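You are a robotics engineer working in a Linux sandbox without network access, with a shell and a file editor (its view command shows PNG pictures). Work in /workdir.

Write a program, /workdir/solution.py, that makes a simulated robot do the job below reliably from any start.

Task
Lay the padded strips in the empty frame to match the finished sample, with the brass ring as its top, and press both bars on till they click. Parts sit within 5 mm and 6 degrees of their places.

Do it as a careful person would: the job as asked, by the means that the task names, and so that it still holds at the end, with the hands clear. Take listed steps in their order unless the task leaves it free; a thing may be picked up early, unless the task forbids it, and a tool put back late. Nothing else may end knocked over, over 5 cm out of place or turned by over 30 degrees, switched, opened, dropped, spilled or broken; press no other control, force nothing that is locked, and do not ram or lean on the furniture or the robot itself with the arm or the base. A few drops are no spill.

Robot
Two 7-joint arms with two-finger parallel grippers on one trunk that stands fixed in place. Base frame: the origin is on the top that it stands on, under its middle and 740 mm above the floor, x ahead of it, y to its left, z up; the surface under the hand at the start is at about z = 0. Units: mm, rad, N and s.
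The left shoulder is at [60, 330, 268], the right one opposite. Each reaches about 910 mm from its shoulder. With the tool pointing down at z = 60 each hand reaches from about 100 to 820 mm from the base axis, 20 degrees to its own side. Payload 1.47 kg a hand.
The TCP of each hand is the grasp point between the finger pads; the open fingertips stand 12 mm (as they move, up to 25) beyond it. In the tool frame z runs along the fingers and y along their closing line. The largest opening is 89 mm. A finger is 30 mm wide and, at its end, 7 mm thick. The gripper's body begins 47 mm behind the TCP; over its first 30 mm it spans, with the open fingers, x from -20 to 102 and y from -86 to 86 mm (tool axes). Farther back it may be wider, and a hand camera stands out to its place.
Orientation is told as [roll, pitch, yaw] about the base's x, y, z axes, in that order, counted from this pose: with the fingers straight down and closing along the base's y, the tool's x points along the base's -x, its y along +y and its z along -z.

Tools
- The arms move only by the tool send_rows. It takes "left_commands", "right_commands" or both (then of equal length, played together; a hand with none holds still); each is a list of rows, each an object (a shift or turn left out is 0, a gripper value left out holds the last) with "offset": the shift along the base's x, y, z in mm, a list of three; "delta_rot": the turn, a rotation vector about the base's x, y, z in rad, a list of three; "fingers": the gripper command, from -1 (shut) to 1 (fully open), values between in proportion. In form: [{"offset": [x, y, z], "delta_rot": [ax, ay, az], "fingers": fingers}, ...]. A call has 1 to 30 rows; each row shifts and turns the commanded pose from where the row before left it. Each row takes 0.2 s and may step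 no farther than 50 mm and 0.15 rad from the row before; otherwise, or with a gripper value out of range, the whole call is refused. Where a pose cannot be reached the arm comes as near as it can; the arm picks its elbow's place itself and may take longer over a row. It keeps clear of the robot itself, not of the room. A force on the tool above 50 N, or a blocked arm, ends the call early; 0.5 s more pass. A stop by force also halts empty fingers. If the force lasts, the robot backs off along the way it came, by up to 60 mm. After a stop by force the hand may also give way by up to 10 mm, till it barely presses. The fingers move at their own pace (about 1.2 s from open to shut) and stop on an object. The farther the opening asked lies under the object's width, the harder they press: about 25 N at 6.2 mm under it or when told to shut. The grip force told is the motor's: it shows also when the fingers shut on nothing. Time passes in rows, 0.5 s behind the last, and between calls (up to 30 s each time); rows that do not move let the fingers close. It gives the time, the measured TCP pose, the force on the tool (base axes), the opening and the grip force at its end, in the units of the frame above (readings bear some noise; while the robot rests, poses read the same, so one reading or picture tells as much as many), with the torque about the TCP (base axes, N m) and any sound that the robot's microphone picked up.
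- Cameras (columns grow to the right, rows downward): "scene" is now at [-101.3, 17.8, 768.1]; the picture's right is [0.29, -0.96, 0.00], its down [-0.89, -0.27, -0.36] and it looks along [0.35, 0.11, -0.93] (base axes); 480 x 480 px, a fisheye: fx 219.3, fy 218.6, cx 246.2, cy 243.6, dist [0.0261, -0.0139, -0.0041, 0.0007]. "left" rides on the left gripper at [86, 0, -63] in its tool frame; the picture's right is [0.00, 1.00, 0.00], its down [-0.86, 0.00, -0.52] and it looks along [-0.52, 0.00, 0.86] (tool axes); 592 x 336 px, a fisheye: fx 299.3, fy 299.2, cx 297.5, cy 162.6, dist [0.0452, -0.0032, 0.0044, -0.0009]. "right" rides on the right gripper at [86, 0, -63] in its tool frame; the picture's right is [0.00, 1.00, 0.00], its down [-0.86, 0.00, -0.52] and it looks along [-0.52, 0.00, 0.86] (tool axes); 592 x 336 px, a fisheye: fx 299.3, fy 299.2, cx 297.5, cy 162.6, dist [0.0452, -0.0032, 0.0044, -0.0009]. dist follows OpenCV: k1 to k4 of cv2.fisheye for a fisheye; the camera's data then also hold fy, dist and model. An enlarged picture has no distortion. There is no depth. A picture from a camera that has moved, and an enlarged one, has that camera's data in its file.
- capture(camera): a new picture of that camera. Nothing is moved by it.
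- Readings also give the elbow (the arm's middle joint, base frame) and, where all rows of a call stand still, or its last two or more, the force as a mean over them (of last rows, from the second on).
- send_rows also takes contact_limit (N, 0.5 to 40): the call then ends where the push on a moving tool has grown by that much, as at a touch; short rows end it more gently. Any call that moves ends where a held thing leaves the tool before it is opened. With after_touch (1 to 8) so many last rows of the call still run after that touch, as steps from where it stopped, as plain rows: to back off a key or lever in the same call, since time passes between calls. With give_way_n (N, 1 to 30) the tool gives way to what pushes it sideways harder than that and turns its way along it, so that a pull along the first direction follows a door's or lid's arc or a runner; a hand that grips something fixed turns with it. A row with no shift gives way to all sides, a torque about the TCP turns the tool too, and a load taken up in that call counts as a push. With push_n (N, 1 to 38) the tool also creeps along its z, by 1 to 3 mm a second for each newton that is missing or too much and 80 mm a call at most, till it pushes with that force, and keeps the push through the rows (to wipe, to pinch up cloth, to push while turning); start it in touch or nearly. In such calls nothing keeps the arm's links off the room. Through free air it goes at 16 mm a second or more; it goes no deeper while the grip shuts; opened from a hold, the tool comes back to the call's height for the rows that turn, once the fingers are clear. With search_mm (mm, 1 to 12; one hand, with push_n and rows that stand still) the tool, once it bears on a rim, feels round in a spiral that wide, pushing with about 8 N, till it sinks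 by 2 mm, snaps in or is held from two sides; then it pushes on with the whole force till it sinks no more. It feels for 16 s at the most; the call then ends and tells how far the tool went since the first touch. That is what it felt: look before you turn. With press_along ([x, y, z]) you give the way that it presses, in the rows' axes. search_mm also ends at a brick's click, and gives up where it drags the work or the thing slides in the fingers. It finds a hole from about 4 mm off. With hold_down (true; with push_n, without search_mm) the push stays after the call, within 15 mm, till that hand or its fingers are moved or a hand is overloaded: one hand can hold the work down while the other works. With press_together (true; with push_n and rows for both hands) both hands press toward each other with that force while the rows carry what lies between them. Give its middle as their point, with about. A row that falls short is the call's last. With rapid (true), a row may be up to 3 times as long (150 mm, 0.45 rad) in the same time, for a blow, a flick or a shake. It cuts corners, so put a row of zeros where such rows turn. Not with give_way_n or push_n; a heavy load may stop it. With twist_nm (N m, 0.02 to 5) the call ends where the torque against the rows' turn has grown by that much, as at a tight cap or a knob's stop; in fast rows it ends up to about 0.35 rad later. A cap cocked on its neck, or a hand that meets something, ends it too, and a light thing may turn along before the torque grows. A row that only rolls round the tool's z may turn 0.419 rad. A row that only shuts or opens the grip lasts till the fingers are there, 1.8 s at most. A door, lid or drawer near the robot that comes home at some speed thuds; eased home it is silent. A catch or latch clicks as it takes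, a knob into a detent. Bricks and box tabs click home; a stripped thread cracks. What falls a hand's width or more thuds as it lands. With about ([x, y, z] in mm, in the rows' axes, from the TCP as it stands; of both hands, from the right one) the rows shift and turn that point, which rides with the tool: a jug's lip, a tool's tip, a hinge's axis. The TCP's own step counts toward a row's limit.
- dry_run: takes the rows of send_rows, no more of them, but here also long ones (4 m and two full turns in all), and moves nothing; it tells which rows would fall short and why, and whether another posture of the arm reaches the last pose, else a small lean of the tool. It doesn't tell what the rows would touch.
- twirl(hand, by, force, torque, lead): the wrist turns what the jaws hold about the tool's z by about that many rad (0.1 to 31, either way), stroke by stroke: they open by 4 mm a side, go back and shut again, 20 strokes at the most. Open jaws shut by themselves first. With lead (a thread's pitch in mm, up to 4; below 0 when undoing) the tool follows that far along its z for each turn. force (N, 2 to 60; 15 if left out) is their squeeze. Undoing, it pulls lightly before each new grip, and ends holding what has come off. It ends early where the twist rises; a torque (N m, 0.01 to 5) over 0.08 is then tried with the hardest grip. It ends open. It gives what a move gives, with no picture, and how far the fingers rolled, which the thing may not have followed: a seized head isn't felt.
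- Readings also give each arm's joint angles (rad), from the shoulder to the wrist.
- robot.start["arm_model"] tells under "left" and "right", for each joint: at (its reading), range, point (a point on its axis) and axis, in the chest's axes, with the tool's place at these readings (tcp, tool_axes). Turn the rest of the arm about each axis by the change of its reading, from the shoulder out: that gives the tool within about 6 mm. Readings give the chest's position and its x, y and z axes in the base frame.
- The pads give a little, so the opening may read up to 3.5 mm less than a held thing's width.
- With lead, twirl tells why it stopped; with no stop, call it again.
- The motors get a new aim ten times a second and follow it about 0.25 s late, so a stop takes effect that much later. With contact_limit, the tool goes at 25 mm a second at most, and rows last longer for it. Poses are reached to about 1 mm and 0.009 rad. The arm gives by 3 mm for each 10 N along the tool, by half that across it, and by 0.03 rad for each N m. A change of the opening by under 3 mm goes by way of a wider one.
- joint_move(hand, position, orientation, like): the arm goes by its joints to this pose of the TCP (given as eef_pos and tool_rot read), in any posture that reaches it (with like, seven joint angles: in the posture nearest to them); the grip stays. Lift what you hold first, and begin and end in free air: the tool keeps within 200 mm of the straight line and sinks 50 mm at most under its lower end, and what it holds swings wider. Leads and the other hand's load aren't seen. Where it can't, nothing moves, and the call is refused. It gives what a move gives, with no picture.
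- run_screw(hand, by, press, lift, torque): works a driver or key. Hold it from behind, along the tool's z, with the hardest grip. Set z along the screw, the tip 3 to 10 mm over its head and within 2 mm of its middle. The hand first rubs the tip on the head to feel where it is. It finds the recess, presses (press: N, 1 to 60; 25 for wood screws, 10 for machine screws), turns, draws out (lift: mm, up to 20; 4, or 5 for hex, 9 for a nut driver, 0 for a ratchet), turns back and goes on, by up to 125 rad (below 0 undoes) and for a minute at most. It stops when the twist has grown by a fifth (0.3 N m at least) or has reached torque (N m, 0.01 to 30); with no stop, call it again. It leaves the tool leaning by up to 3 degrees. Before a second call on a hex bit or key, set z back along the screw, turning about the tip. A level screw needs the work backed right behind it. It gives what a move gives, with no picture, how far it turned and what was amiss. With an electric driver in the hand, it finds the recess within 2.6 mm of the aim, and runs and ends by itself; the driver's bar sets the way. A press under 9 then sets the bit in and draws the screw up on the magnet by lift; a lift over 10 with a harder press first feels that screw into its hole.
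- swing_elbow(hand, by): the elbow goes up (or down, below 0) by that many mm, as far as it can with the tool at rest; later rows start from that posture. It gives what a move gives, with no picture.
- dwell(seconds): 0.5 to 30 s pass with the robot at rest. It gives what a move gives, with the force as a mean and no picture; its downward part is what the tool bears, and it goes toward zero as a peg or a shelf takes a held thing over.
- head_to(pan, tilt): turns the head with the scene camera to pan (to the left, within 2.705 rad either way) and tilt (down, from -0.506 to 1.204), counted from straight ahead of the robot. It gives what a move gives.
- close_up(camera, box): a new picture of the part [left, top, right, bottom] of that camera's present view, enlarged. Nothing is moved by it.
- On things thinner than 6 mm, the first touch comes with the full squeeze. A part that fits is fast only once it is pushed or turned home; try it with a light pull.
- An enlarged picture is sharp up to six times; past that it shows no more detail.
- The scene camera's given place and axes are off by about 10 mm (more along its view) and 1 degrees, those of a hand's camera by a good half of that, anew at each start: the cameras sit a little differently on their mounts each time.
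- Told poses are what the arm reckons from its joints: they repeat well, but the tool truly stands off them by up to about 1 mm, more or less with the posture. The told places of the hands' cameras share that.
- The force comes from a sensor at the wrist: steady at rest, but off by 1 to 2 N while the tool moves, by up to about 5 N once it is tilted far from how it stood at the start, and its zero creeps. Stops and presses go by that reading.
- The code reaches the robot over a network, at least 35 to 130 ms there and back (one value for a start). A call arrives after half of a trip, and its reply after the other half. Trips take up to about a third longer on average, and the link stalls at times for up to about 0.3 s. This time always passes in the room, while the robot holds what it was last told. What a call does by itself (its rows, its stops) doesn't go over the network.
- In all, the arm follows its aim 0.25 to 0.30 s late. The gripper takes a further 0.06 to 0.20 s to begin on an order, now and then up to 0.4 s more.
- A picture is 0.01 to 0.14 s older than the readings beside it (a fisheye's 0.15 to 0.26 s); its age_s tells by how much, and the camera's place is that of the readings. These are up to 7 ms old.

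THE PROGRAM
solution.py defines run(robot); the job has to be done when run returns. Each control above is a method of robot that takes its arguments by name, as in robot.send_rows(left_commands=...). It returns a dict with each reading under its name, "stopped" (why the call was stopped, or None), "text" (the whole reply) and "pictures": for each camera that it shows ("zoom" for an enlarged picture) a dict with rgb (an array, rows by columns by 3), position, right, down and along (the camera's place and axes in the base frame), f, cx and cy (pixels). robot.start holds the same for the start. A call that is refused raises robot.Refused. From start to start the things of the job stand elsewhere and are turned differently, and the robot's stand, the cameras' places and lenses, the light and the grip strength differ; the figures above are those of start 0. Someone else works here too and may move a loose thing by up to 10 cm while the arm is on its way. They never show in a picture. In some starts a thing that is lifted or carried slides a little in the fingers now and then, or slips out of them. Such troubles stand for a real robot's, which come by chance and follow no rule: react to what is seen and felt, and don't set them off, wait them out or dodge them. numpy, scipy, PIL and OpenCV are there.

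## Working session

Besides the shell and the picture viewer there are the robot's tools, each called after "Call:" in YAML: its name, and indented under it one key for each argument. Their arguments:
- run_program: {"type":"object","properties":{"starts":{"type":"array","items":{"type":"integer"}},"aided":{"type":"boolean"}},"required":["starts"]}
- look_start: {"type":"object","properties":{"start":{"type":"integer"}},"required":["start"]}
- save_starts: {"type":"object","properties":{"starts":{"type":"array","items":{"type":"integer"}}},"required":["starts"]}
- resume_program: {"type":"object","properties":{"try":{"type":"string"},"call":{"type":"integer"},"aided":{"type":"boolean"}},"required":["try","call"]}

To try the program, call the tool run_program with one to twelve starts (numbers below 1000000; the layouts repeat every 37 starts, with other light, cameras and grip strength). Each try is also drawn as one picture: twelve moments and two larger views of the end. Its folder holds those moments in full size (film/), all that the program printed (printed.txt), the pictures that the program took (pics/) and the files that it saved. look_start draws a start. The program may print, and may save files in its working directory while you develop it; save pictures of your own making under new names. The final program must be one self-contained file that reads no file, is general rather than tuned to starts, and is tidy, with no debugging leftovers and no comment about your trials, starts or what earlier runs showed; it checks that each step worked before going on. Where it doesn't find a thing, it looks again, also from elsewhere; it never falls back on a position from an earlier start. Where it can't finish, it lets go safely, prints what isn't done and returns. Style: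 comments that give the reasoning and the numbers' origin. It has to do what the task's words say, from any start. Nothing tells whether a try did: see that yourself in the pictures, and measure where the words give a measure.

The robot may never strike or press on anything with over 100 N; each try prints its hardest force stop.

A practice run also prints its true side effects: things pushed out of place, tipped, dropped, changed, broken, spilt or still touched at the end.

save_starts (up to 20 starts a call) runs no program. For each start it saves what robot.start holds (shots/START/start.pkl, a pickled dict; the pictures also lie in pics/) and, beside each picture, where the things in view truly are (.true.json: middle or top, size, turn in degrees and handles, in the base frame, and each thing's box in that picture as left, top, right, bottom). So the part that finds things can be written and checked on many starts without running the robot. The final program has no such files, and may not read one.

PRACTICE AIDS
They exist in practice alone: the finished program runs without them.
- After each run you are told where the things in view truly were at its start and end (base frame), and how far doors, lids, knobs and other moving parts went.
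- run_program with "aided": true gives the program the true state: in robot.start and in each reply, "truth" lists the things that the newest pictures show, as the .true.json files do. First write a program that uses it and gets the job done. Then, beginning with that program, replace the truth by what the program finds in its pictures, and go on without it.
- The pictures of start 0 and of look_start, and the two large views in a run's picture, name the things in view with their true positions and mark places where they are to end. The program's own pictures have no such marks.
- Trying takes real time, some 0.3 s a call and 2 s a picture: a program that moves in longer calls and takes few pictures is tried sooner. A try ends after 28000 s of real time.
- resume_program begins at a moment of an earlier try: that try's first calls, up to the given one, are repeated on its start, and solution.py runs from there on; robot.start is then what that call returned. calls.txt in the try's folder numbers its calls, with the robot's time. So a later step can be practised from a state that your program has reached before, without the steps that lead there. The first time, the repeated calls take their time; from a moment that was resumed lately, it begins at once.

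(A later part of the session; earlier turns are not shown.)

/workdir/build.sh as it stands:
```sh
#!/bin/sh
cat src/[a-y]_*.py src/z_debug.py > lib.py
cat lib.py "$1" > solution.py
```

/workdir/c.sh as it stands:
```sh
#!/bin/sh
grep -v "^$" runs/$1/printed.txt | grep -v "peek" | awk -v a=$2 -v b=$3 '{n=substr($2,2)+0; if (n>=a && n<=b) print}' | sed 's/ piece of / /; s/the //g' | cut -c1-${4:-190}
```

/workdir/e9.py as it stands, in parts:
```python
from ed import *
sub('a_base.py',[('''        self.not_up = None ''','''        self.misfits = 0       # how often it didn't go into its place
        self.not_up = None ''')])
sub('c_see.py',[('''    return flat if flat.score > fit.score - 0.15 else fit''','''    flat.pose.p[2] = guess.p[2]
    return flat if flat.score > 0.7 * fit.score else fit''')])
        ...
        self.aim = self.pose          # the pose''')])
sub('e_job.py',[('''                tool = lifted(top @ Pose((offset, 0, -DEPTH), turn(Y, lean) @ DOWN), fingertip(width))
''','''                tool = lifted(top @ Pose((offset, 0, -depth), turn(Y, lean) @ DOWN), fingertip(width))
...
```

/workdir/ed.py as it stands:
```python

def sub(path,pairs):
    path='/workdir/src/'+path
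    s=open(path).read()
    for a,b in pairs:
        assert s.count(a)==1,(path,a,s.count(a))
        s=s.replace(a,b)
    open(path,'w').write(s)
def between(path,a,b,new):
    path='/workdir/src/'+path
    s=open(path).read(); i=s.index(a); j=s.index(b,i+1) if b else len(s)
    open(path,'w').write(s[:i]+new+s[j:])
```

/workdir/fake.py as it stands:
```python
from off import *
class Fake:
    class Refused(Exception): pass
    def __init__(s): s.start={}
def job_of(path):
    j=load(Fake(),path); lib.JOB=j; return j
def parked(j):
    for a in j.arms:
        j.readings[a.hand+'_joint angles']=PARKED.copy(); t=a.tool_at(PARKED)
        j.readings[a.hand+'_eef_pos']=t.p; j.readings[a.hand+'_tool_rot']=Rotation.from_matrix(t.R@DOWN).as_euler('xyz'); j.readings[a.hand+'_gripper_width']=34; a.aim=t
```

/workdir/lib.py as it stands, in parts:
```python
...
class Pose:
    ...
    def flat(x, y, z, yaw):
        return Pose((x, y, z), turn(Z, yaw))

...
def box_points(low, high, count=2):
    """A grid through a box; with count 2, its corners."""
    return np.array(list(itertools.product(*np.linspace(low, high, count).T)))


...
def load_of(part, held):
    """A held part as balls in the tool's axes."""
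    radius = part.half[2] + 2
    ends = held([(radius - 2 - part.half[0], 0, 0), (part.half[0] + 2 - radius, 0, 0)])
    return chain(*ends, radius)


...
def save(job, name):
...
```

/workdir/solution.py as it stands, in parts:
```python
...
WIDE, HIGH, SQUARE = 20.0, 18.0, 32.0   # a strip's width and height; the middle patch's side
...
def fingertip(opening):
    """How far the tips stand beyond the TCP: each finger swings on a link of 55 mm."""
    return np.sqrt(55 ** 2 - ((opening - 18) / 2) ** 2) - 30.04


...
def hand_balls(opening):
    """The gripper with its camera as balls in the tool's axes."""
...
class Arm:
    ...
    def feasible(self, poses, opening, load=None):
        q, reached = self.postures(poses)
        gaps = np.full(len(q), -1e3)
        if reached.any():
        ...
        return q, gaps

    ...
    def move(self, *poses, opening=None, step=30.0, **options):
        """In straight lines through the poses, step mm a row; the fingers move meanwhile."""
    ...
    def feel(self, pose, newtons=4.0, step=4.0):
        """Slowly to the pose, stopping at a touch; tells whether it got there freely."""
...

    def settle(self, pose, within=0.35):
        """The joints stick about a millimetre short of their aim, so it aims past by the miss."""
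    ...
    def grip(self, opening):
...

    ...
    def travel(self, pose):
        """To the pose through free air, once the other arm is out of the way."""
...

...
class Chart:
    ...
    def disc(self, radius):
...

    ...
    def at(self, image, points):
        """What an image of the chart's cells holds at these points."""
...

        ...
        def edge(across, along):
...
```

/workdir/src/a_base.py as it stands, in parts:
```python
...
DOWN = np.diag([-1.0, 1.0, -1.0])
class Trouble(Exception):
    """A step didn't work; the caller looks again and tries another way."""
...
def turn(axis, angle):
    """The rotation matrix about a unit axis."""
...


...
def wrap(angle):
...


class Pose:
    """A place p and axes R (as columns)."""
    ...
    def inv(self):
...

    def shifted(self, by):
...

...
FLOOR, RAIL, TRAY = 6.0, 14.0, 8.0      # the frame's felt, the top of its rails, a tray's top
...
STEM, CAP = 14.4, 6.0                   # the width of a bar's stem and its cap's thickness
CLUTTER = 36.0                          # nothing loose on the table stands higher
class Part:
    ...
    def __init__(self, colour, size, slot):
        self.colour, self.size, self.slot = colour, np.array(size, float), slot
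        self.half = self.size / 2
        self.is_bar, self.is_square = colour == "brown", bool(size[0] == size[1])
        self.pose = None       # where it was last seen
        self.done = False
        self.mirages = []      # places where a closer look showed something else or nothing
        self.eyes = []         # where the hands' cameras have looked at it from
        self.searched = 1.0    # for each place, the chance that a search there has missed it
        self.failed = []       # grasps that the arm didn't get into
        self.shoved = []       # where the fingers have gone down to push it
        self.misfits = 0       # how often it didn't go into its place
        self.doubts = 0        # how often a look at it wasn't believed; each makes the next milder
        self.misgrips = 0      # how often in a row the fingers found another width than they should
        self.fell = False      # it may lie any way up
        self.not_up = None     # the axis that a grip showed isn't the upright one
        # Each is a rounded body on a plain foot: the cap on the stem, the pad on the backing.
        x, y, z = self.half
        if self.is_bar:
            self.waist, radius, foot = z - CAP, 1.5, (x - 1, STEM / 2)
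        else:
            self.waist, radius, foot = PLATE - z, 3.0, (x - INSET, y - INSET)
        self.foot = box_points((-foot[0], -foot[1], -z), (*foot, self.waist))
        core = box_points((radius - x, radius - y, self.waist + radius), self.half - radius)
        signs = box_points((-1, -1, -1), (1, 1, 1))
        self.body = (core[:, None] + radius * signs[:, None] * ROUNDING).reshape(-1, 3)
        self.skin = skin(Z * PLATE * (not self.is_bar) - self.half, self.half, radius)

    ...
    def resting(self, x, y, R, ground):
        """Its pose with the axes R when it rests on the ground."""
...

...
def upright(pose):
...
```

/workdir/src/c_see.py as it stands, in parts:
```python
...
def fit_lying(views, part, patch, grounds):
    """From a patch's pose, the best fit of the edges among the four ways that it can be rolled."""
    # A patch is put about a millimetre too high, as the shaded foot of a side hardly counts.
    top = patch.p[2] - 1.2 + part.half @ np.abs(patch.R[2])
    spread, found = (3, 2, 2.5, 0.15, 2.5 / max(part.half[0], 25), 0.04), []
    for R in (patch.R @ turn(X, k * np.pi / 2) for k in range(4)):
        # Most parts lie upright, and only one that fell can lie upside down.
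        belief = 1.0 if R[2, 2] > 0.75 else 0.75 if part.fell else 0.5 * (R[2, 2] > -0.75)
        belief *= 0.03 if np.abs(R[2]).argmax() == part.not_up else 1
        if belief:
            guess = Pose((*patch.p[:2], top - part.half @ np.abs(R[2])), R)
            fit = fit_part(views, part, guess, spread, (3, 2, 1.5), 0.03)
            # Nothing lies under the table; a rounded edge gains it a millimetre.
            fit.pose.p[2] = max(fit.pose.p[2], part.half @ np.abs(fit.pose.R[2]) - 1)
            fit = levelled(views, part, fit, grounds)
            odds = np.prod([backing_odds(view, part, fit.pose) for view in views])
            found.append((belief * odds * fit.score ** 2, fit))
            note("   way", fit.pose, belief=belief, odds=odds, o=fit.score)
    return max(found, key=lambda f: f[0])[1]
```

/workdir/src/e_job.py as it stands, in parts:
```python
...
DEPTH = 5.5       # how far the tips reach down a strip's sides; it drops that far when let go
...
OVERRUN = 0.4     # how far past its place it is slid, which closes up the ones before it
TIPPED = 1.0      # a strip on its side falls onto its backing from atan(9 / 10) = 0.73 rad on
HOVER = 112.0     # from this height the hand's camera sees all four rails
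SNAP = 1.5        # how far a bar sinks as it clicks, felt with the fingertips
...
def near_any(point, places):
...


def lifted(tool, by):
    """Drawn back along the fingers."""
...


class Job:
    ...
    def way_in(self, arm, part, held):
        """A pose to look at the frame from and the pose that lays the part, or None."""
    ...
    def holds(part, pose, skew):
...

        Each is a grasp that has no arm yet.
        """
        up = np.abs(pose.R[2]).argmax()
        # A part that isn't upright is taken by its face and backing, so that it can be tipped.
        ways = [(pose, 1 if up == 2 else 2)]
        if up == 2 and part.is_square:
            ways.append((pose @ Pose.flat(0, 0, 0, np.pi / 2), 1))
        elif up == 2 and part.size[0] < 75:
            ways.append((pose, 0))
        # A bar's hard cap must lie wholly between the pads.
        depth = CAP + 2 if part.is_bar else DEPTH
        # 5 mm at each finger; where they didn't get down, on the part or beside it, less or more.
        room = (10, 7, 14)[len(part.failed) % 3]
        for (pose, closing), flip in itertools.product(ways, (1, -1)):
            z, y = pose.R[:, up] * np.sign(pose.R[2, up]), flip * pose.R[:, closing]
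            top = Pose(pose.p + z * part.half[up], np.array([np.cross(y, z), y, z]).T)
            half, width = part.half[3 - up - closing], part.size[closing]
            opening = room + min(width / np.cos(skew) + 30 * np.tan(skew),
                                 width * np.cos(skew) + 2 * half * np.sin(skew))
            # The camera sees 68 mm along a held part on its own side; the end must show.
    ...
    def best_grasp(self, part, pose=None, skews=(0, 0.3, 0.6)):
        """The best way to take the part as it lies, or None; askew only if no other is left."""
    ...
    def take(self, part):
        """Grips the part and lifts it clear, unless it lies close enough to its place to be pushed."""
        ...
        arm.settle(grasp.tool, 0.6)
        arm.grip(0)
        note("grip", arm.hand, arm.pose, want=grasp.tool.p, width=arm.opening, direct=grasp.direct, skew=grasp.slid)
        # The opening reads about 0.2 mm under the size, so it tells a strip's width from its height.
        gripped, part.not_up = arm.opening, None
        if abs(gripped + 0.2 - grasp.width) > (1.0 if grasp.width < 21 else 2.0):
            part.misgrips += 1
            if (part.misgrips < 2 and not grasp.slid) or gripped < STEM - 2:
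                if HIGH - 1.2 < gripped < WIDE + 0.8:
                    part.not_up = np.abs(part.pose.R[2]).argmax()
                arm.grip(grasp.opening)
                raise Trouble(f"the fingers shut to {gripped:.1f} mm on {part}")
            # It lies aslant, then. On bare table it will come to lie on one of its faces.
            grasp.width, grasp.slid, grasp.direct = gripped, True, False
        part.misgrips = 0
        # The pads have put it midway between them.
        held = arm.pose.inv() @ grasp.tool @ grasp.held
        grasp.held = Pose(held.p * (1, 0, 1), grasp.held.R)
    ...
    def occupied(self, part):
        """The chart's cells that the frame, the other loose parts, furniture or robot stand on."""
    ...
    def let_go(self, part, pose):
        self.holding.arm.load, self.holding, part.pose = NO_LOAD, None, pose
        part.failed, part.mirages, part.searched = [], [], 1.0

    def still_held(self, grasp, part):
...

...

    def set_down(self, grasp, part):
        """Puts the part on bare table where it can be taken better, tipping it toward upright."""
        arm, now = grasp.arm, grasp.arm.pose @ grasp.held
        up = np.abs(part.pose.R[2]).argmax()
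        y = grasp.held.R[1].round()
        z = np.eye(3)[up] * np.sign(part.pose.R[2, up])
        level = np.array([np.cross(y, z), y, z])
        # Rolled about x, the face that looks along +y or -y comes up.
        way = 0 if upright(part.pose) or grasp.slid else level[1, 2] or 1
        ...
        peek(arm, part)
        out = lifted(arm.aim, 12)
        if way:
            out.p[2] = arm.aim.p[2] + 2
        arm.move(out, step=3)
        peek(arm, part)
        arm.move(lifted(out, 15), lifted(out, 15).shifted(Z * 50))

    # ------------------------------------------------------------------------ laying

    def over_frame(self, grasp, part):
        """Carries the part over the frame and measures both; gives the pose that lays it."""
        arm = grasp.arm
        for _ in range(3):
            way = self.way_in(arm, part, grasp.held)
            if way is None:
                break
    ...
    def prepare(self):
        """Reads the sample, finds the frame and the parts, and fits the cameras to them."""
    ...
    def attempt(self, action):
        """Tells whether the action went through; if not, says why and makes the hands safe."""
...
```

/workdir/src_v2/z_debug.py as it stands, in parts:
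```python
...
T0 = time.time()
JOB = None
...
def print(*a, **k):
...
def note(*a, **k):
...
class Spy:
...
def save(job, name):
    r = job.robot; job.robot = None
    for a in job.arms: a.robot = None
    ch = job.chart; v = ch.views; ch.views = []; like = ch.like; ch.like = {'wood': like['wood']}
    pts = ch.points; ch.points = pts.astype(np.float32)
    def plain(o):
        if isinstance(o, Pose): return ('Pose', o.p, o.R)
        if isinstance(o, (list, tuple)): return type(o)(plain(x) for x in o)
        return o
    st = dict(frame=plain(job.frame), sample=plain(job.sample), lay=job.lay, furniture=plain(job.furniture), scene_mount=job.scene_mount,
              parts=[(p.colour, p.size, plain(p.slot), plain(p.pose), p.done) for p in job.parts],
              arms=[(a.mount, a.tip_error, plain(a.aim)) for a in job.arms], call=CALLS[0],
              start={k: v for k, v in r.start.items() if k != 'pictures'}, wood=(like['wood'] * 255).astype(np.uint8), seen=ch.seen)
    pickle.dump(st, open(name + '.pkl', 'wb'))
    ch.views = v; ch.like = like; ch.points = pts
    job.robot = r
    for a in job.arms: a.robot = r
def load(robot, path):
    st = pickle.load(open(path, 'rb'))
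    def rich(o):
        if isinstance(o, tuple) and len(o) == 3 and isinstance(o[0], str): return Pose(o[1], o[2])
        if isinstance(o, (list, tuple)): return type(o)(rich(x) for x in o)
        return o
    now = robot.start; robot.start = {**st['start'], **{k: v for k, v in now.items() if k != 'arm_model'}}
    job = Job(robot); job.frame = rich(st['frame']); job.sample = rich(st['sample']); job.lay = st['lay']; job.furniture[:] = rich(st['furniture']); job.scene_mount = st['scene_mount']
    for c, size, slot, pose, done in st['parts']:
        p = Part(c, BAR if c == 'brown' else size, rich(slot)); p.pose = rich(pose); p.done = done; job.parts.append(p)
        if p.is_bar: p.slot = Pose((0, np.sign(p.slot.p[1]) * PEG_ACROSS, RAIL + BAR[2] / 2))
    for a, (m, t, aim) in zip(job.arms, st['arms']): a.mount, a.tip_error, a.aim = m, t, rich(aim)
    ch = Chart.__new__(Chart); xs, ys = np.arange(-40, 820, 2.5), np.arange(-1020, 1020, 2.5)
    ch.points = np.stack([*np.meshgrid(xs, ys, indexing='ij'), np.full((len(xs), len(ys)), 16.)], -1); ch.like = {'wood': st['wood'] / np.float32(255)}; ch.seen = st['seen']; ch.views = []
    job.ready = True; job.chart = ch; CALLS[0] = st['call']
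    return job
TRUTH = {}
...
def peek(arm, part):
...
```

View /workdir/v/a.png

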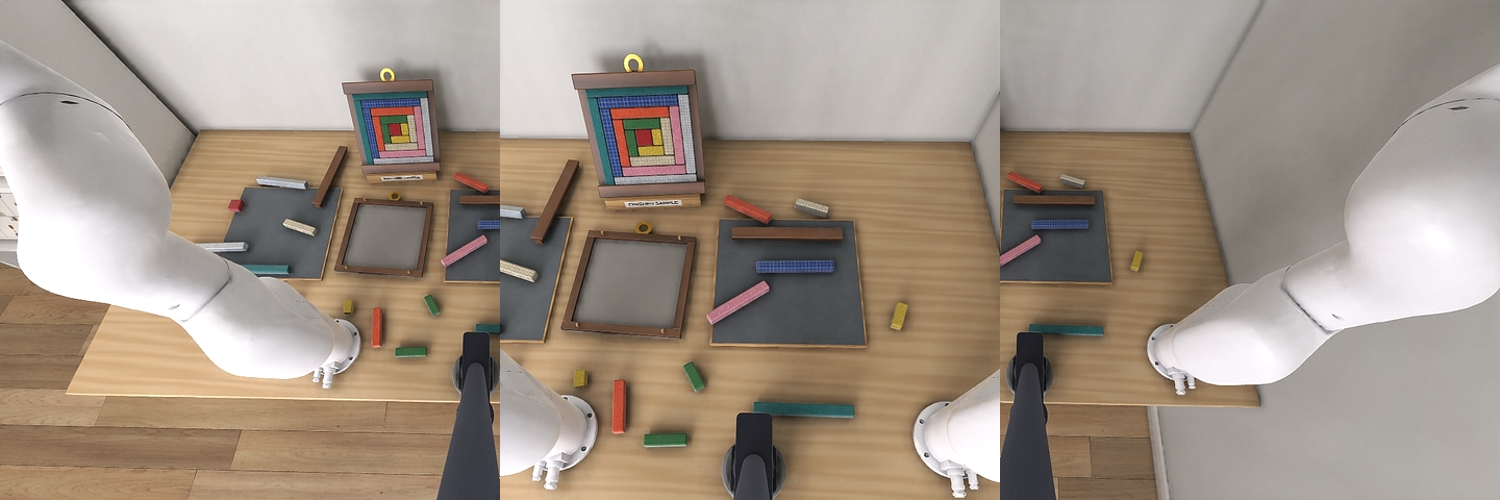

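```bash
cd /workdir && cp -r src src_v3 && python3 - <<'E'
from ed import *
sub('e_job.py', [
("TIPPED = 1.0      # a strip on its side falls onto its backing from atan(9 / 10) = 0.73 rad on\n",
 "DEEP = 9.0        # the same for a part that is to be tipped: loosened, it still stays between them\n"
 "TIPPED = 0.65     # how far it is tipped in the hand; the lower finger then just clears the table\n"
 "SWEEP = 24.0      # the level stroke with which the upper finger rolls it the rest of the way\n"),
("        elif up == 2 and part.size[0] < 75:\n", "        elif upright(pose) and part.size[0] < 75:\n"),
("        depth = CAP + 2 if part.is_bar else DEPTH\n", "        depth = DEEP if not upright(pose) else CAP + 2 if part.is_bar else DEPTH\n"),
("        part.failed, part.mirages, part.searched = [], [], 1.0\n", "        part.failed, part.mirages, part.searched, part.facing = [], [], 1.0, np.zeros(2)\n"),
])
between('e_job.py', "    def set_down(self, grasp, part):", "    # ------------------------------------------------------------------------ laying", '''    def free_spots(self, grasp, part, axes):
        """Where the held part, turned to axes and any yaw, can be put: (x, y, yaw, tool), best first."""
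        arm, chart, free = grasp.arm, self.chart, ~self.occupied(part)
        # Closing fills in the places of the parts that have been taken away since.
        room = np.maximum(*(self.room(free & (cv2.morphologyEx(
            np.uint8(chart.like[ground] > 0.5), cv2.MORPH_CLOSE, chart.disc(22)) > 0))
            for ground in ("wood", "tray")))
        balls = np.vstack([hand_balls(grasp.width + 8), arm.load])
        places, spots = chart.points[::12, ::12][room[::12, ::12] > 30] * (1, 1, 0), []
        for yaw in np.arange(0, 2 * np.pi, np.pi / 8):
            tool = part.resting(0, 0, turn(Z, yaw) @ axes, 0) @ grasp.held.inv()
            centres = tool(balls[:, :3])
            low = centres[:, 2] - balls[:, 3] < CLUTTER
            spare = (chart.at(room, places[:, None] + centres[low]) - balls[low, 3]).min(1)
            # The chart is good to about 10 mm. Close to the robot the hands can hardly turn.
            spots += [(np.linalg.norm(p - arm.pose.p) / 200 + np.linalg.norm(p - self.frame.p) / 100
                       - min(s, 45) / 8 + max(0, 250 - p[0]) / 25 + 5 * near_any(p, part.put),
                       *p[:2], yaw, tool.shifted(p)) for p, s in zip(places, spare) if s > 12]
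        spots = sorted(spots, key=lambda spot: spot[0])[:900]
        if not spots:
            return []
        q, gaps = arm.feasible([spot[-1].shifted(Z * up) for up in (0, 65) for spot in spots],
                               grasp.width + 8)
        order = sorted(np.flatnonzero(gaps.reshape(2, -1).min(0) > 12),
                       key=lambda i: spots[i][0] + np.abs(q[i] - arm.q).max())
        return [spots[i][1:] for i in order]

    def set_down(self, grasp, part):
        """Puts the part where it can be taken better, tipping it a quarter turn toward upright."""
        arm, up = grasp.arm, np.abs(part.pose.R[2]).argmax()
        y, z = grasp.held.R[1].round(), np.eye(3)[up] * np.sign(part.pose.R[2, up])
        level = np.array([np.cross(y, z), y, z])
        # Rolled about x, the face that looks along +y or -y comes up.
        way = 0 if upright(part.pose) or grasp.slid else level[1, 2] or 1
        spots = self.free_spots(grasp, part, turn(X, way * TIPPED) @ level)
        grasp.tries += 1
        if not spots:
            raise Trouble(f"there is no room to put {part} down")

        def outcome(spot):
            return part.resting(*spot[:2], turn(Z, spot[2]) @ turn(X, way * np.pi / 2) @ level, 0)

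        def handy(spot):
            again = self.best_grasp(part, outcome(spot), skews=(0,))
            return again and again.direct

        placers = [a for a in self.arms if self.way_in(a, part, Pose(Z * 28, DOWN))]
        likely = [spot for spot in spots
                  if any(270 < np.hypot(*(spot[:2] - a.shoulder[:2])) < 660 for a in placers)]
        spot = next(filter(handy, likely[:8]), (likely or spots)[0])
        tool = spot[-1]
        note("set down", np.array(spot[:3]), tool, way=way)
        part.put.append(outcome(spot).p)
        arm.travel(tool.shifted(Z * 65))
        self.still_held(grasp, part)
        if arm.feel(tool.shifted(Z * (TRAY + 8)), 3.0, step=5):
            arm.feel(tool.shifted(Z * -6), 2.0, step=2)
        if grasp.slid or arm.pose.p[2] > tool.p[2] + TRAY + 4:
            # If it hangs aslant, its lower end touches first; 8 N turn it level between the pads.
            arm.feel(tool.shifted(Z * -6), 8.0)
        note("down", arm.pose, want=tool.p, force=arm.force)
        if arm.pose.p[2] > tool.p[2] + TRAY + 8 and not grasp.slid:
            raise Trouble(f"{part} met something above the table")
        arm.grip(grasp.width + (4.5 if way else 8))
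        self.let_go(part, outcome(spot))
        part.fell |= bool(way or grasp.slid)
        if way:
            part.facing = part.pose.R[:2, 2]
            # Loosened, it leans back on the upper finger, which rolls it over its edge.
            arm.move(arm.aim.shifted(turn(Z, spot[2]) @ Y * -way * SWEEP + 2 * Z), step=4)
        arm.move(lifted(arm.aim, 20), lifted(arm.aim, 20).shifted(Z * 50), step=20)
        peek(arm, part)

''')
sub('a_base.py', [
("        self.shoved = []       # where the fingers have gone down to push it\n",
 "        self.shoved = []       # where the fingers have gone down to push it\n"
 "        self.put = []          # where it has been put down; if that is needed again, not there\n"),
("        self.not_up = None     # the axis that a grip showed isn't the upright one\n",
 "        self.not_up = None     # the axis that a grip showed isn't the upright one\n"
 "        self.facing = np.zeros(2)   # where its face should look, if it was tipped onto its side\n"),
])
sub('c_see.py', [
("        belief *= 0.03 if np.abs(R[2]).argmax() == part.not_up else 1\n",
 "        belief *= 0.03 if np.abs(R[2]).argmax() == part.not_up else 3 ** (R[:2, 2] @ part.facing)\n")])
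sub('z_debug.py', [
("wood=(like['wood'] * 255).astype(np.uint8), seen", "wood=(like['wood'] * 255).astype(np.uint8), tray=(like['tray'] * 255).astype(np.uint8), seen"),
("ch.like = {'wood': st['wood'] / np.float32(255)}", "ch.like = {k: st.get(k, 0 * st['wood']) / np.float32(255) for k in ('wood', 'tray')}"),
])
E
cat > x1.py <<'E'


def run(robot):
    global JOB, TIPPED, DEEP
    job = JOB = Job(Spy(robot))
    job.prepare()
    part = next(p for p in job.parts if p.size[0] == 112 and p.pose)
    for _ in range(4):
        if job.attempt(lambda: job.take(part)) and job.holding: break
    arm = job.holding.arm
    job.holding.direct = False
    job.set_down(job.holding, part)
    def truth():
        arm.robot.capture(camera=arm.hand)
        T = [t for t in TRUTH['t'] if abs(t['size'][0] - part.size[0]) < 3]
        return min(T, key=lambda t: np.linalg.norm(t['centre'] - part.pose.p))
    def update(R):
        t = truth()
        d = wrap(2 * (np.radians(t['yaw']) - np.arctan2(R[1, 0], R[0, 0]))) / 2
        part.pose = Pose(t['centre'], turn(Z, d) @ R)
        return t
    update(part.pose.R)
    toolx = arm.pose.R[:, 0]
    def tip(way, theta, depth, gap, rise, step):
        pose = part.pose; ax = pose.R[:, 0]
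        up = np.abs(pose.R[2]).argmax(); width = part.size[3 - up]
        x = ax * np.sign(ax @ toolx)
        R = np.array([x, np.cross(-Z, x), -Z]).T
        tool = Pose(pose.p + Z * (part.half[up] - depth + fingertip(width) + arm.tip_error), R)
        arm.move(tool.shifted(Z * 30), opening=width + 12)
        arm.grip(width + 12)
        arm.move(tool, step=10); arm.settle(tool, 0.6); arm.grip(0)
        w = arm.opening
        held = arm.pose.inv() @ pose; held.p[1] = 0
        ground = pose.p[2] - part.half[up]
        to = part.resting(*pose.p[:2], turn(ax, way * theta) @ pose.R, ground) @ held.inv()
        arm.move(tool.shifted(Z * 15), to.shifted(Z * 15), to.shifted(Z * 5))
        arm.feel(to.shifted(Z * -6), 2.0, step=2)
        dz = arm.pose.p[2] - to.p[2]; f0 = arm.force
        arm.grip(width + gap)
        f1 = arm.force; t1 = None
        if step: arm.move(arm.aim.shifted(np.cross(ax, Z) * way * SWEEP + rise * Z), step=step)
        f2 = arm.force
        arm.move(lifted(arm.aim, 20), lifted(arm.aim, 20).shifted(Z * 20), step=20)
        new = turn(ax, way * np.pi / 2) @ pose.R
        t = truth()
        good = abs(np.cos(np.radians(t['tilt'])) - new[2, 2]) < 0.3
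        update(new if good else pose.R)
        note("TIP", "%d->%d" % (round(np.degrees(np.arccos(np.clip(pose.R[2, 2], -1, 1)))), round(np.degrees(np.arccos(np.clip(new[2, 2], -1, 1))))), "ok" if good else "FAIL", theta, depth, gap, rise, step, w=w, dz=dz, f=np.array([f0[2], f1[2], f2[2]]), moved=part.pose.p - pose.p, tilt=t['tilt'], g=ground)
        return good
    side = abs(job.frame.p[1]) % 2 > 1
    variants = [(0.65, 9, 4.5, 2, 4), (0.55, 9, 4.5, 2, 4), (0.75, 8, 4.5, 2, 4), (0.65, 7.5, 4.5, 2, 4), (0.65, 10.5, 4.5, 2, 4), (0.65, 9, 6.5, 2, 4), (0.65, 9, 4.5, 0.5, 4), (0.65, 9, 4.5, 2, 12)]
    def until(way, v):
        for vv in (v, (0.65, 9, 4.5, 2, 4), (0.75, 8, 4.5, 1, 8), (0.55, 10, 4.5, 2, 8)):
            if tip(way, *vv): return True
        raise Trouble("stuck")
    for v in variants:
        for way in (1, 1, -1, -1): until(way, v)
    note("END", real=time.time() - T0)
    builtins.print('\n' * 3000)
E
./build.sh x1.py && python3 -m py_compile solution.py
```

```text
(no output)
```

Call:
run_program:
  starts: [60,53]
  aided: true

```text
start 60: the program crashed; ended at 183 s after 131 calls; force stops 0; side effects: patch board l is still touched; patch strip16 is still touched; picture: runs/031_start60/film.png
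truly, at the start (base frame, mm): patchwork frame middle [369.0, 244.0, 11.0], turned -94.0 degrees; long padded strip middle [245.0, 569.0, 17.0], turned -90.0 degrees; short padded strip middle [152.0, 309.0, 9.0], turned -174.0 degrees; short padded strip middle [192.0, 651.0, 9.0], turned 81.0 degrees; short padded strip middle [105.0, 234.0, 9.0], turned 7.0 degrees; long padded strip middle [306.0, 685.0, 17.0], turned -90.0 degrees; short padded strip middle [160.0, 109.0, 9.0], turned 30.0 degrees; short padded strip middle [140.0, 488.0, 9.0], turned 124.0 degrees; long padded strip middle [370.0, 477.0, 17.0], turned -108.0 degrees; short padded strip middle [522.0, 568.0, 14.0], turned -99.0 degrees; padded square middle [437.0, 673.0, 17.0], turned 88.0 degrees; short padded strip middle [104.0, -83.0, 9.0], turned 89.0 degrees; long padded strip middle [285.0, -269.0, 9.0], turned 160.0 degrees; long padded strip middle [387.0, -75.0, 17.0], turned 92.0 degrees; short padded strip middle [539.0, -115.0, 10.0], turned 70.0 degrees; long padded strip middle [306.0, 34.0, 17.0], turned -55.0 degrees
truly, at the end (base frame, mm): 
 side=0.00 across=0.46
 102 #77 locate the orange piece of 112 mm ('<529.9 21.5 16.2|0.000 0.000 1.039>', '109.95', '0.97', np.int64(1)) ('<531.4 21.1 13.0|0.000 0.000 1.042>', '111.71', '0.98', np.int64(1))
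 106 #81    way <530.3 22.3 16.0|0.074 0.090 0.999> belief=0.03 odds=1.00 o=0.96
 106 #81    way <530.3 21.5 18.2|1.364 0.110 0.988> belief=0.50 odds=1.00 o=0.77
 106 #81    way <529.5 22.1 19.3|-1.465 0.090 1.002> belief=0.50 odds=1.00 o=0.72
 106 #81 fit the orange piece of 112 mm <530.3 21.5 18.2|1.364 0.110 0.988> q=0.97 L=111.58 o=0.77 e=[1 1] truth=[192.0, 651.0, 9.0],81.0,0
 106 #81 look left z=115.00 slant=0.50 side=0.45 across=0.50
 111 #84    way <530.4 22.3 15.5|0.066 0.086 0.999> belief=0.03 odds=1.00 o=0.93
 111 #84    way <530.3 21.6 17.5|1.450 0.091 0.992> belief=0.50 odds=0.10 o=0.74
 111 #84    way <530.5 21.9 17.8|-1.285 0.100 0.999> belief=0.50 odds=1.00 o=0.77
 111 #84 fit the orange piece of 112 mm <530.5 21.9 17.8|-1.285 0.100 0.999> q=0.96 L=111.84 o=0.77 e=[1 1] truth=[192.0, 651.0, 9.0],81.0,0
 120 #88 grip left <538.2 20.6 42.8|0.286 0.101 1.000> want=[538.1 20 43.2] width=19.70 direct=False skew=False
 122 #89 set down [620 -30 1.6] <620.0 -29.5 36.2|0.000 0.000 1.571> way=0
 131 #93 down <620.9 -29.9 40.9|-0.000 -0.001 1.569> want=[620 -29.5 36.2] force=[-0.7 0.6 1.6]
 133 #96 peek <620.1 -29.0 110.5|0.000 -0.002 1.567> 27.60 [-0.1 0.2 0.1] [192.0, 651.0, 9.0],81.0,0
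 154 #109 TIP 90->0 FAIL 0.65 9 4.50 2 4 w=19.70 dz=-0.05 f=[1.6 2.1 2.9] moved=[9 -1 1] tilt=90 g=-1.00
 170 #123 TIP 90->0 FAIL 0.65 9 4.50 2 4 w=18.00 dz=-1.01 f=[1.6 0.9 2.7] moved=[10 -1 -1] tilt=180 g=0.00
Traceback (most recent call last):
  File "solution.py", line 2491, in run
    for way in (1, 1, -1, -1): until(way, v)
                               ~~~~~^^^^^^^^
  File "solution.py", line 2488, in until
    if tip(way, *vv): return True
       ~~~^^^^^^^^^^
  File "solution.py", line 2475, in tip
    if step: arm.move(arm.aim.shifted(np.cross(ax, Z) * way * SWEEP + rise * Z), step=step)
             ~~~~~~~~^^^^^^^^^^^^^^^^^^^^^^^^^^^^^^^^^^^^^^^^^^^^^^^^^^^^^^^^^^^^^^^^^^^^^^
  File "solution.py", line 442, in move
    raise Trouble(f"the {self.hand} arm fell short: {reply['stopped']}")
<run_path>.Trouble: the left arm fell short: None

start 53: the program crashed; ended at 120 s after 85 calls; force stops 0; side effects: patch strip9 is still touched; picture: runs/031_start53/film.png
truly, at the start (base frame, mm): patchwork frame middle [366.0, 80.0, 11.0], turned -90.0 degrees; long padded strip middle [169.0, 385.0, 9.0], turned 86.0 degrees; short padded strip middle [202.0, 38.0, 9.0], turned -113.0 degrees; short padded strip middle [302.0, 436.0, 17.0], turned -103.0 degrees; short padded strip middle [303.0, 309.0, 17.0], turned -110.0 degrees; long padded strip middle [371.0, 440.0, 17.0], turned -89.0 degrees; short padded strip middle [581.0, 215.0, 9.0], turned -174.0 degrees; short padded strip middle [419.0, 461.0, 17.0], turned -89.0 degrees; long padded strip middle [423.0, 317.0, 17.0], turned -89.0 degrees; short padded strip middle [468.0, 432.0, 17.0], turned -89.0 degrees; padded square middle [194.0, 231.0, 9.0], turned -172.0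 degrees; short padded strip middle [402.0, -163.0, 17.0], turned 103.0 degrees; long padded strip middle [378.0, -321.0, 17.0], turned 119.0 degrees; long padded strip middle [154.0, -414.0, 9.0], turned 12.0 degrees; short padded strip middle [300.0, -388.0, 13.0], turned 73.0 degrees; long padded strip middle [212.0, -121.0, 16.0], turned -131.0 degrees
truly, at the end (base frame, mm): patchwork frame middle [386.0, 57.0, 11.0], turned -90.0 degrees; short padded strip middle [202.0, 38.0, 9.0], turned -113.0 degrees; short padded strip middle [573.0, 328.0, 31.0], turned -68.0 degrees; short padded strip middle [303.0, 309.0, 17.0], turned -110.0 degrees; long padded strip middle [371.0, 440.0, 17.0], turned -89.0 degrees; short padded strip middle [581.0, 215.0, 9.0], turned -174.0 degrees; short padded strip middle [419.0, 461.0, 17.0], turned -89.0 degrees; long padded strip middle [423.0, 317.0, 17.0], turned -89.0 degrees; short padded strip middle [468.0, 432.0, 17.0], turned -89.0 degrees; padded square middle [194.0, 231.0, 9.0], turned -172.0 degrees; short padded strip middle [402.0, -163.0, 17.0], turned 103.0 degrees; long padded strip middle [378.0, -321.0, 17.0], turned 119.0 degrees; long padded strip middle [154.0, -414.0, 9.0], turned 12.0 degrees; short padded strip middle [300.0, -388.0, 13.0], turned 73.0 degrees; long padded strip middle [212.0, -121.0, 16.0], turned -131.0 degrees; long padded strip middle [125.0, -228.0, 9.0], turned -7.0 degrees
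  40 #30 calibrated right <350.6 81.5 0.0|0.000 0.000 -1.566> mount=[-1.9 3.1 -1.4 0.4 0.2 -1.5] tip=-0.12
  72 #53 calibrated left <370.6 57.5 0.0|0.000 0.000 -1.562> mount=[-1.5 3.4 3.6 -0.8 0 -2.1] tip=0.18
  76 #61 look left z=115.00 slant=0.50 side=0.00 across=0.50
  87 #65 locate the pink piece of 112 mm ('<303.0 436.3 13.0|0.000 0.000 1.355>', '117.55', '0.59', np.int64(1)) ('<304.8 435.8 13.0|0.000 0.000 1.360>', '117.90', '0.99', np.int64(1))
  92 #69    way <301.4 436.1 17.0|-0.000 -0.000 1.361> belief=1.00 odds=1.00 o=0.89
  92 #69    way <301.7 436.3 18.0|1.572 -0.002 1.361> belief=0.50 odds=0.10 o=0.68
  92 #69    way <301.1 436.3 18.0|-1.572 -0.002 1.365> belief=0.50 odds=1.00 o=0.65
  92 #69 fit the pink piece of 112 mm <301.4 436.1 17.0|-0.000 -0.000 1.361> q=0.97 L=113.13 o=0.89 e=[1 1] truth=[302.0, 436.0, 17.0],-103.0,0
  98 #72 grip left <301.4 436.3 46.0|-0.002 -0.002 -1.782> want=[301.4 436.1 45.6] width=19.60 direct=True skew=False
 100 #73 set down [590 330 5.1] <589.9 330.2 38.0|0.000 0.000 -1.178> way=0
 110 #76 down <589.9 330.3 41.2|-0.000 0.004 -1.180> want=[589.9 330.2 38] force=[0.1 0.1 0.3]
 112 #79 peek <590.2 329.8 111.8|0.002 0.004 -1.180> 27.90 [-0.5 -0.3 0.1] [589.0, 330.0, 9.0],-68.0,0
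 117 #85     send_rows ['the left wrist leant on something, up to 82 N', 'hardest press of base, trunk or arm so far: 60 N', 'stopped in row 8 (left hand): the arm was blocked (hand on something outside); the commanded pose is now the measured one']
Traceback (most recent call last):
  File "solution.py", line 2491, in run
    for way in (1, 1, -1, -1): until(way, v)
                               ~~~~~^^^^^^^^
  File "solution.py", line 2488, in until
    if tip(way, *vv): return True
       ~~~^^^^^^^^^^
  File "solution.py", line 2470, in tip
    arm.move(tool.shifted(Z * 15), to.shifted(Z * 15), to.shifted(Z * 5))
    ~~~~~~~~^^^^^^^^^^^^^^^^^^^^^^^^^^^^^^^^^^^^^^^^^^^^^^^^^^^^^^^^^^^^^
  File "solution.py", line 442, in move
    raise Trouble(f"the {self.hand} arm fell short: {reply['stopped']}")
<run_path>.Trouble: the left arm fell short: stopped in row 8 (left hand): the arm was blocked (hand on something outside); the commanded pose is now the measured one
```

```bash
cd /workdir && ./c.sh 031_start60 55 78; grep -c . runs/031_start60/printed.txt
```

```text
  76 #61 look left z=115.00 slant=0.50 side=0.00 across=0.50
  84 #65 locate orange 112 mm ('<528.6 21.4 13.0|0.000 0.000 0.959>', '114.22', '0.94', np.int64(1)) ('<528.3 21.2 13.0|0.000 0.000 0.953>', '114.71', '0.96', np.int64(1))
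  89 #69    way <530.7 21.8 16.2|0.104 0.092 1.004> belief=1.00 odds=1.00 o=0.93
  89 #69    way <531.2 21.3 18.9|1.565 0.092 1.002> belief=0.50 odds=1.00 o=0.80
  89 #69    way <530.8 21.1 19.0|-1.257 0.090 1.007> belief=0.50 odds=1.00 o=0.74
  89 #69 fit orange 112 mm <530.7 21.8 16.2|0.104 0.092 1.004> q=0.95 L=111.15 o=0.93 e=[1 1] truth=[192.0, 651.0, 9.0],81.0,0
  95 #72 grip left <534.7 22.4 45.7|0.108 0.091 1.005> want=[534.7 22.5 45.1] width=18.70 direct=True skew=False
  96 #73 TROUBLE fingers shut to 18.7 mm on orange 112 mm
  99 #74 look left z=170.00 slant=0.50 side=0.00 across=0.46
 102 #77 locate orange 112 mm ('<529.9 21.5 16.2|0.000 0.000 1.039>', '109.95', '0.97', np.int64(1)) ('<531.4 21.1 13.0|0.000 0.000 1.042>', '111.71', '0.98', np.int64(1))
44
```

```bash
cd /workdir && python3 - <<'E'
from ed import *
sub('e_job.py', [("                if HIGH - 1.2 < gripped < WIDE + 0.8:\n", "                if abs(gripped + 0.2 + grasp.width - WIDE - HIGH) < 0.5:\n")])
s=open('x1.py').read()
s=s.replace('''    part = next(p for p in job.parts if p.size[0] == 112 and p.pose)
''','''    part = next(p for p in job.parts if p.size[0] == 92 and p.colour == 'cream' and p.pose) if job.frame.p[1] < 150 else next(p for p in job.parts if p.size[0] == 132 and p.colour == 'pink')
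    old = job.free_spots
    def spots(grasp, part, axes):
        S = old(grasp, part, axes); a = grasp.arm
        room = job.room(~job.occupied(part))
        good = []
        for s in S[:400]:
            if job.chart.at(room, np.array([[s[0], s[1], 0]]))[0] < 95: continue
            c = Pose((s[0], s[1], 9)); ax = turn(Z, s[2]) @ X
            poses = [(c @ Pose(R=turn(ax, r)) @ c.inv() @ s[3]).shifted(np.cross(Z, ax) * d + Z * h) for r in (-0.85, -0.4, 0.4, 0.85) for d in (-50, 50) for h in (0, 50)]
            if a.feasible(poses, 30)[1].min() > 15: good.append(s)
            if len(good) > 5: break
        note("spots", len(S), len(good))
        return good
    job.free_spots = spots
''')
s=s.replace("        arm.move(tool.shifted(Z * 15), to.shifted(Z * 15), to.shifted(Z * 5))\n","        assert arm.feasible([to, to.shifted(np.cross(ax, Z) * way * SWEEP)], 30)[1].min() > 3\n        arm.move(tool.shifted(Z * 15), to.shifted(Z * 15), to.shifted(Z * 5))\n")
open('x1.py','w').write(s)
E
./build.sh x1.py && python3 -m py_compile solution.py
```

```text
(no output)
```

Call:
run_program:
  starts: [60,53]
  aided: true

```text
start 60: the program crashed; ended at 95 s after 73 calls; force stops 0; side effects: patch strip10 is still touched; picture: runs/032_start60/film.png
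truly, at the start (base frame, mm): patchwork frame middle [369.0, 244.0, 11.0], turned -94.0 degrees; long padded strip middle [245.0, 569.0, 17.0], turned -90.0 degrees; short padded strip middle [152.0, 309.0, 9.0], turned -174.0 degrees; short padded strip middle [192.0, 651.0, 9.0], turned 81.0 degrees; short padded strip middle [105.0, 234.0, 9.0], turned 7.0 degrees; long padded strip middle [306.0, 685.0, 17.0], turned -90.0 degrees; short padded strip middle [160.0, 109.0, 9.0], turned 30.0 degrees; short padded strip middle [140.0, 488.0, 9.0], turned 124.0 degrees; long padded strip middle [370.0, 477.0, 17.0], turned -108.0 degrees; short padded strip middle [522.0, 568.0, 14.0], turned -99.0 degrees; padded square middle [437.0, 673.0, 17.0], turned 88.0 degrees; short padded strip middle [104.0, -83.0, 9.0], turned 89.0 degrees; long padded strip middle [285.0, -269.0, 9.0], turned 160.0 degrees; long padded strip middle [387.0, -75.0, 17.0], turned 92.0 degrees; short padded strip middle [539.0, -115.0, 10.0], turned 70.0 degrees; long padded strip middle [306.0, 34.0, 17.0], turned -55.0 degrees
truly, at the end (base frame, mm): patchwork frame middle [369.0, 244.0, 11.0], turned -94.0 degrees; long padded strip middle [245.0, 569.0, 17.0], turned -90.0 degrees; short padded strip middle [152.0, 309.0, 9.0], turned -174.0 degrees; short padded strip middle [105.0, 234.0, 9.0], turned 7.0 degrees; long padded strip middle [306.0, 685.0, 17.0], turned -90.0 degrees; short padded strip middle [160.0, 109.0, 9.0], turned 30.0 degrees; short padded strip middle [140.0, 488.0, 9.0], turned 124.0 degrees; long padded strip middle [370.0, 477.0, 17.0], turned -108.0 degrees; short padded strip middle [522.0, 568.0, 14.0], turned -99.0 degrees; padded square middle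 [437.0, 673.0, 17.0], turned 88.0 degrees; short padded strip middle [104.0, -83.0, 9.0], turned 89.0 degrees; long padded strip middle [285.0, -269.0, 9.0], turned 160.0 degrees; long padded strip middle [387.0, -75.0, 17.0], turned 92.0 degrees; short padded strip middle [539.0, -115.0, 10.0], turned 70.0 degrees; long padded strip middle [305.0, 33.0, 65.0], turned -54.0 degrees; long padded strip middle [530.0, 22.0, 14.0], turned 58.0 degrees
  38 #30 calibrated right <354.3 245.2 0.0|0.000 0.000 -1.621> mount=[-0.8 2.3 -0.2 -0.2 1.5 -1] tip=0.88
  69 #53 calibrated left <355.1 245.1 0.0|0.000 0.000 -1.639> mount=[-0.2 0 4.5 -0.2 -0.6 -1] tip=0.58
  74 #61 look right z=115.00 slant=0.50 side=0.00 across=0.50
  82 #65 locate the pink piece of 132 mm ('<305.2 32.9 13.0|0.000 0.000 2.184>', '135.45', '0.93', np.int64(1)) ('<303.8 32.0 13.0|0.000 0.000 2.188>', '136.57', '0.97', np.int64(1))
  88 #69    way <305.7 34.4 17.0|0.000 -0.000 2.188> belief=1.00 odds=1.00 o=0.93
  88 #69    way <306.0 34.0 19.2|1.304 0.000 2.185> belief=0.50 odds=1.00 o=0.77
  88 #69    way <306.0 34.4 18.0|-1.571 0.001 2.191> belief=0.50 odds=0.10 o=0.63
  88 #69 fit the pink piece of 132 mm <305.7 34.4 17.0|0.000 -0.000 2.188> q=0.96 L=132.05 o=0.93 e=[1 1] truth=[306.0, 34.0, 17.0],-55.0,0
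  94 #72 grip right <306.0 34.5 47.0|0.002 -0.000 2.189> want=[305.7 34.4 46.3] width=19.70 direct=True skew=False
  95 #73 spots 664 0
Traceback (most recent call last):
  File "solution.py", line 2459, in run
    job.set_down(job.holding, part)
    ~~~~~~~~~~~~^^^^^^^^^^^^^^^^^^^
  File "solution.py", line 1982, in set_down
    raise Trouble(f"there is no room to put {part} down")
<run_path>.Trouble: there is no room to put the pink piece of 132 mm down

start 53: the program crashed; ended at 102 s after 76 calls; force stops 0; side effects: patch strip6 is still touched; picture: runs/032_start53/film.png
truly, at the start (base frame, mm): patchwork frame middle [366.0, 80.0, 11.0], turned -90.0 degrees; long padded strip middle [169.0, 385.0, 9.0], turned 86.0 degrees; short padded strip middle [202.0, 38.0, 9.0], turned -113.0 degrees; short padded strip middle [302.0, 436.0, 17.0], turned -103.0 degrees; short padded strip middle [303.0, 309.0, 17.0], turned -110.0 degrees; long padded strip middle [371.0, 440.0, 17.0], turned -89.0 degrees; short padded strip middle [581.0, 215.0, 9.0], turned -174.0 degrees; short padded strip middle [419.0, 461.0, 17.0], turned -89.0 degrees; long padded strip middle [423.0, 317.0, 17.0], turned -89.0 degrees; short padded strip middle [468.0, 432.0, 17.0], turned -89.0 degrees; padded square middle [194.0, 231.0, 9.0], turned -172.0 degrees; short padded strip middle [402.0, -163.0, 17.0], turned 103.0 degrees; long padded strip middle [378.0, -321.0, 17.0], turned 119.0 degrees; long padded strip middle [154.0, -414.0, 9.0], turned 12.0 degrees; short padded strip middle [300.0, -388.0, 13.0], turned 73.0 degrees; long padded strip middle [212.0, -121.0, 16.0], turned -131.0 degrees
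truly, at the end (base frame, mm): patchwork frame middle [366.0, 80.0, 11.0], turned -90.0 degrees; long padded strip middle [169.0, 385.0, 9.0], turned 86.0 degrees; short padded strip middle [202.0, 38.0, 9.0], turned -113.0 degrees; short padded strip middle [302.0, 436.0, 17.0], turned -103.0 degrees; short padded strip middle [303.0, 309.0, 17.0], turned -110.0 degrees; long padded strip middle [371.0, 440.0, 17.0], turned -89.0 degrees; short padded strip middle [581.0, 215.0, 9.0], turned -174.0 degrees; short padded strip middle [419.0, 461.0, 17.0], turned -89.0 degrees; long padded strip middle [422.0, 317.0, 65.0], turned -89.0 degrees; short padded strip middle [468.0, 432.0, 17.0], turned -89.0 degrees; padded square middle [194.0, 231.0, 9.0], turned -172.0 degrees; short padded strip middle [402.0, -163.0, 17.0], turned 103.0 degrees; long padded strip middle [378.0, -321.0, 17.0], turned 119.0 degrees; long padded strip middle [154.0, -414.0, 9.0], turned 12.0 degrees; short padded strip middle [300.0, -388.0, 13.0], turned 73.0 degrees; long padded strip middle [212.0, -121.0, 16.0], turned -131.0 degrees
  40 #30 calibrated right <350.5 81.4 0.0|0.000 0.000 -1.573> mount=[-1 2.9 -1.3 0.3 -0.2 -1] tip=0.18
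  71 #53 calibrated left <351.3 80.7 0.0|0.000 0.000 -1.571> mount=[-1.3 2.6 3.2 -1.1 -0.2 -1.5] tip=0.08
  76 #61 look left z=115.00 slant=0.50 side=0.00 across=0.50
  85 #65 locate the cream piece of 92 mm ('<419.3 317.6 13.0|0.000 0.000 1.602>', '96.05', '0.87', np.int64(1)) ('<419.3 317.7 13.0|0.000 0.000 1.603>', '96.06', '0.87', np.int64(1))
  92 #69    way <422.4 317.6 17.0|0.000 -0.000 1.599> belief=1.00 odds=1.00 o=0.90
  92 #69    way <422.6 317.8 18.0|1.571 -0.002 1.595> belief=0.50 odds=1.00 o=0.56
  92 #69    way <423.6 318.1 19.9|-1.182 -0.008 -1.537> belief=0.50 odds=0.01 o=0.77
  92 #69 fit the cream piece of 92 mm <422.4 317.6 17.0|0.000 -0.000 1.599> q=0.88 L=92.73 o=0.90 e=[1 1] truth=[423.0, 317.0, 17.0],-89.0,0
 101 #75 grip left <422.4 316.9 45.5|0.000 0.000 -1.548> want=[422.4 317.6 45.5] width=19.60 direct=True skew=False
 102 #76 spots 465 0
Traceback (most recent call last):
  File "solution.py", line 2459, in run
    job.set_down(job.holding, part)
    ~~~~~~~~~~~~^^^^^^^^^^^^^^^^^^^
  File "solution.py", line 1982, in set_down
    raise Trouble(f"there is no room to put {part} down")
<run_path>.Trouble: there is no room to put the cream piece of 92 mm down
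```

```bash
cd /workdir && cat > x2.py <<'E'
from fake import *
import time
ims=[]
for run,L,col in (('032_start60',132,'pink'),('032_start53',92,'cream')):
    j=job_of('runs/%s/prep.pkl'%run); parked(j)
    part=next(p for p in j.parts if p.size[0]==L and p.colour==col)
    part.pose=part.resting(*part.pose.p[:2],part.pose.R,8)
    g=j.best_grasp(part); g.arm.load=load_of(part,g.held)
    ch=j.chart; free=~j.occupied(part)
    masks=[free&(cv2.morphologyEx(np.uint8(ch.like[k]>0.5),cv2.MORPH_CLOSE,ch.disc(22))>0) for k in('wood','tray')]
    im=np.dstack([masks[0]*150+ch.like['wood']*100,masks[1]*150+ch.like['tray']*100,~free*200]).astype(np.uint8)
    t=time.time(); S=j.free_spots(g,part,np.eye(3)); print(len(S),time.time()-t)
    t=time.time(); S2=j.free_spots(g,part,turn(X,0.65)); print(len(S2),time.time()-t)
    for s in S[:100]:
        u=((np.array(s[:2])-ch.points[0,0,:2])/2.5).astype(int); im[u[0]-1:u[0]+2,u[1]-1:u[1]+2]=255
    room=j.room(free); a=g.arm; good=[]
    for s in S:
        c = Pose((s[0], s[1], 9)); ax = turn(Z, s[2]) @ X
        r=ch.at(room,c(box_points((-60,-30,0),(60,30,0),3))@np.eye(3)).min()
        r=ch.at(room,Pose.flat(s[0],s[1],0,s[2])(box_points((-40,-25,0),(40,25,0),3))).min()
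        if r<25: continue
        poses = [(c @ Pose(R=turn(ax, r)) @ c.inv() @ s[3]).shifted(np.cross(Z, ax) * d*np.sign(-r) + Z * h) for r in (-0.8, 0.8) for d in (-20, 45) for h in (0, 50)]
        gap=a.feasible(poses, 30)[1].min()
        if gap>10: good.append((round(r),round(gap),np.round(s[:3],3)))
    print(a.hand,len(good),sorted(good,key=lambda g:-min(g[0],g[1]))[:5])
    ims.append(im[::-1,::-1])
from PIL import Image
Image.fromarray(np.vstack(ims)).save('v/a.png')
E
OMP_NUM_THREADS=1 python3 x2.py
```

```text
661 1.0102260112762451
340 0.7751588821411133
right 19 [(40, 43, array([290.   ,   0.   ,   0.785])), (39, 51, array([290.   , -30.   ,   0.785])), (39, 51, array([290.   , -60.   ,   0.785])), (39, 49, array([290.   , -90.   ,   0.785])), (51, 36, array([290.   ,   0.   ,   1.178]))]
322 0.9506070613861084
91 0.8572845458984375
left 2 [(33, 42, array([ 320.   , -150.   ,    4.712])), (33, 42, array([ 320.   , -150.   ,    1.571]))]
```

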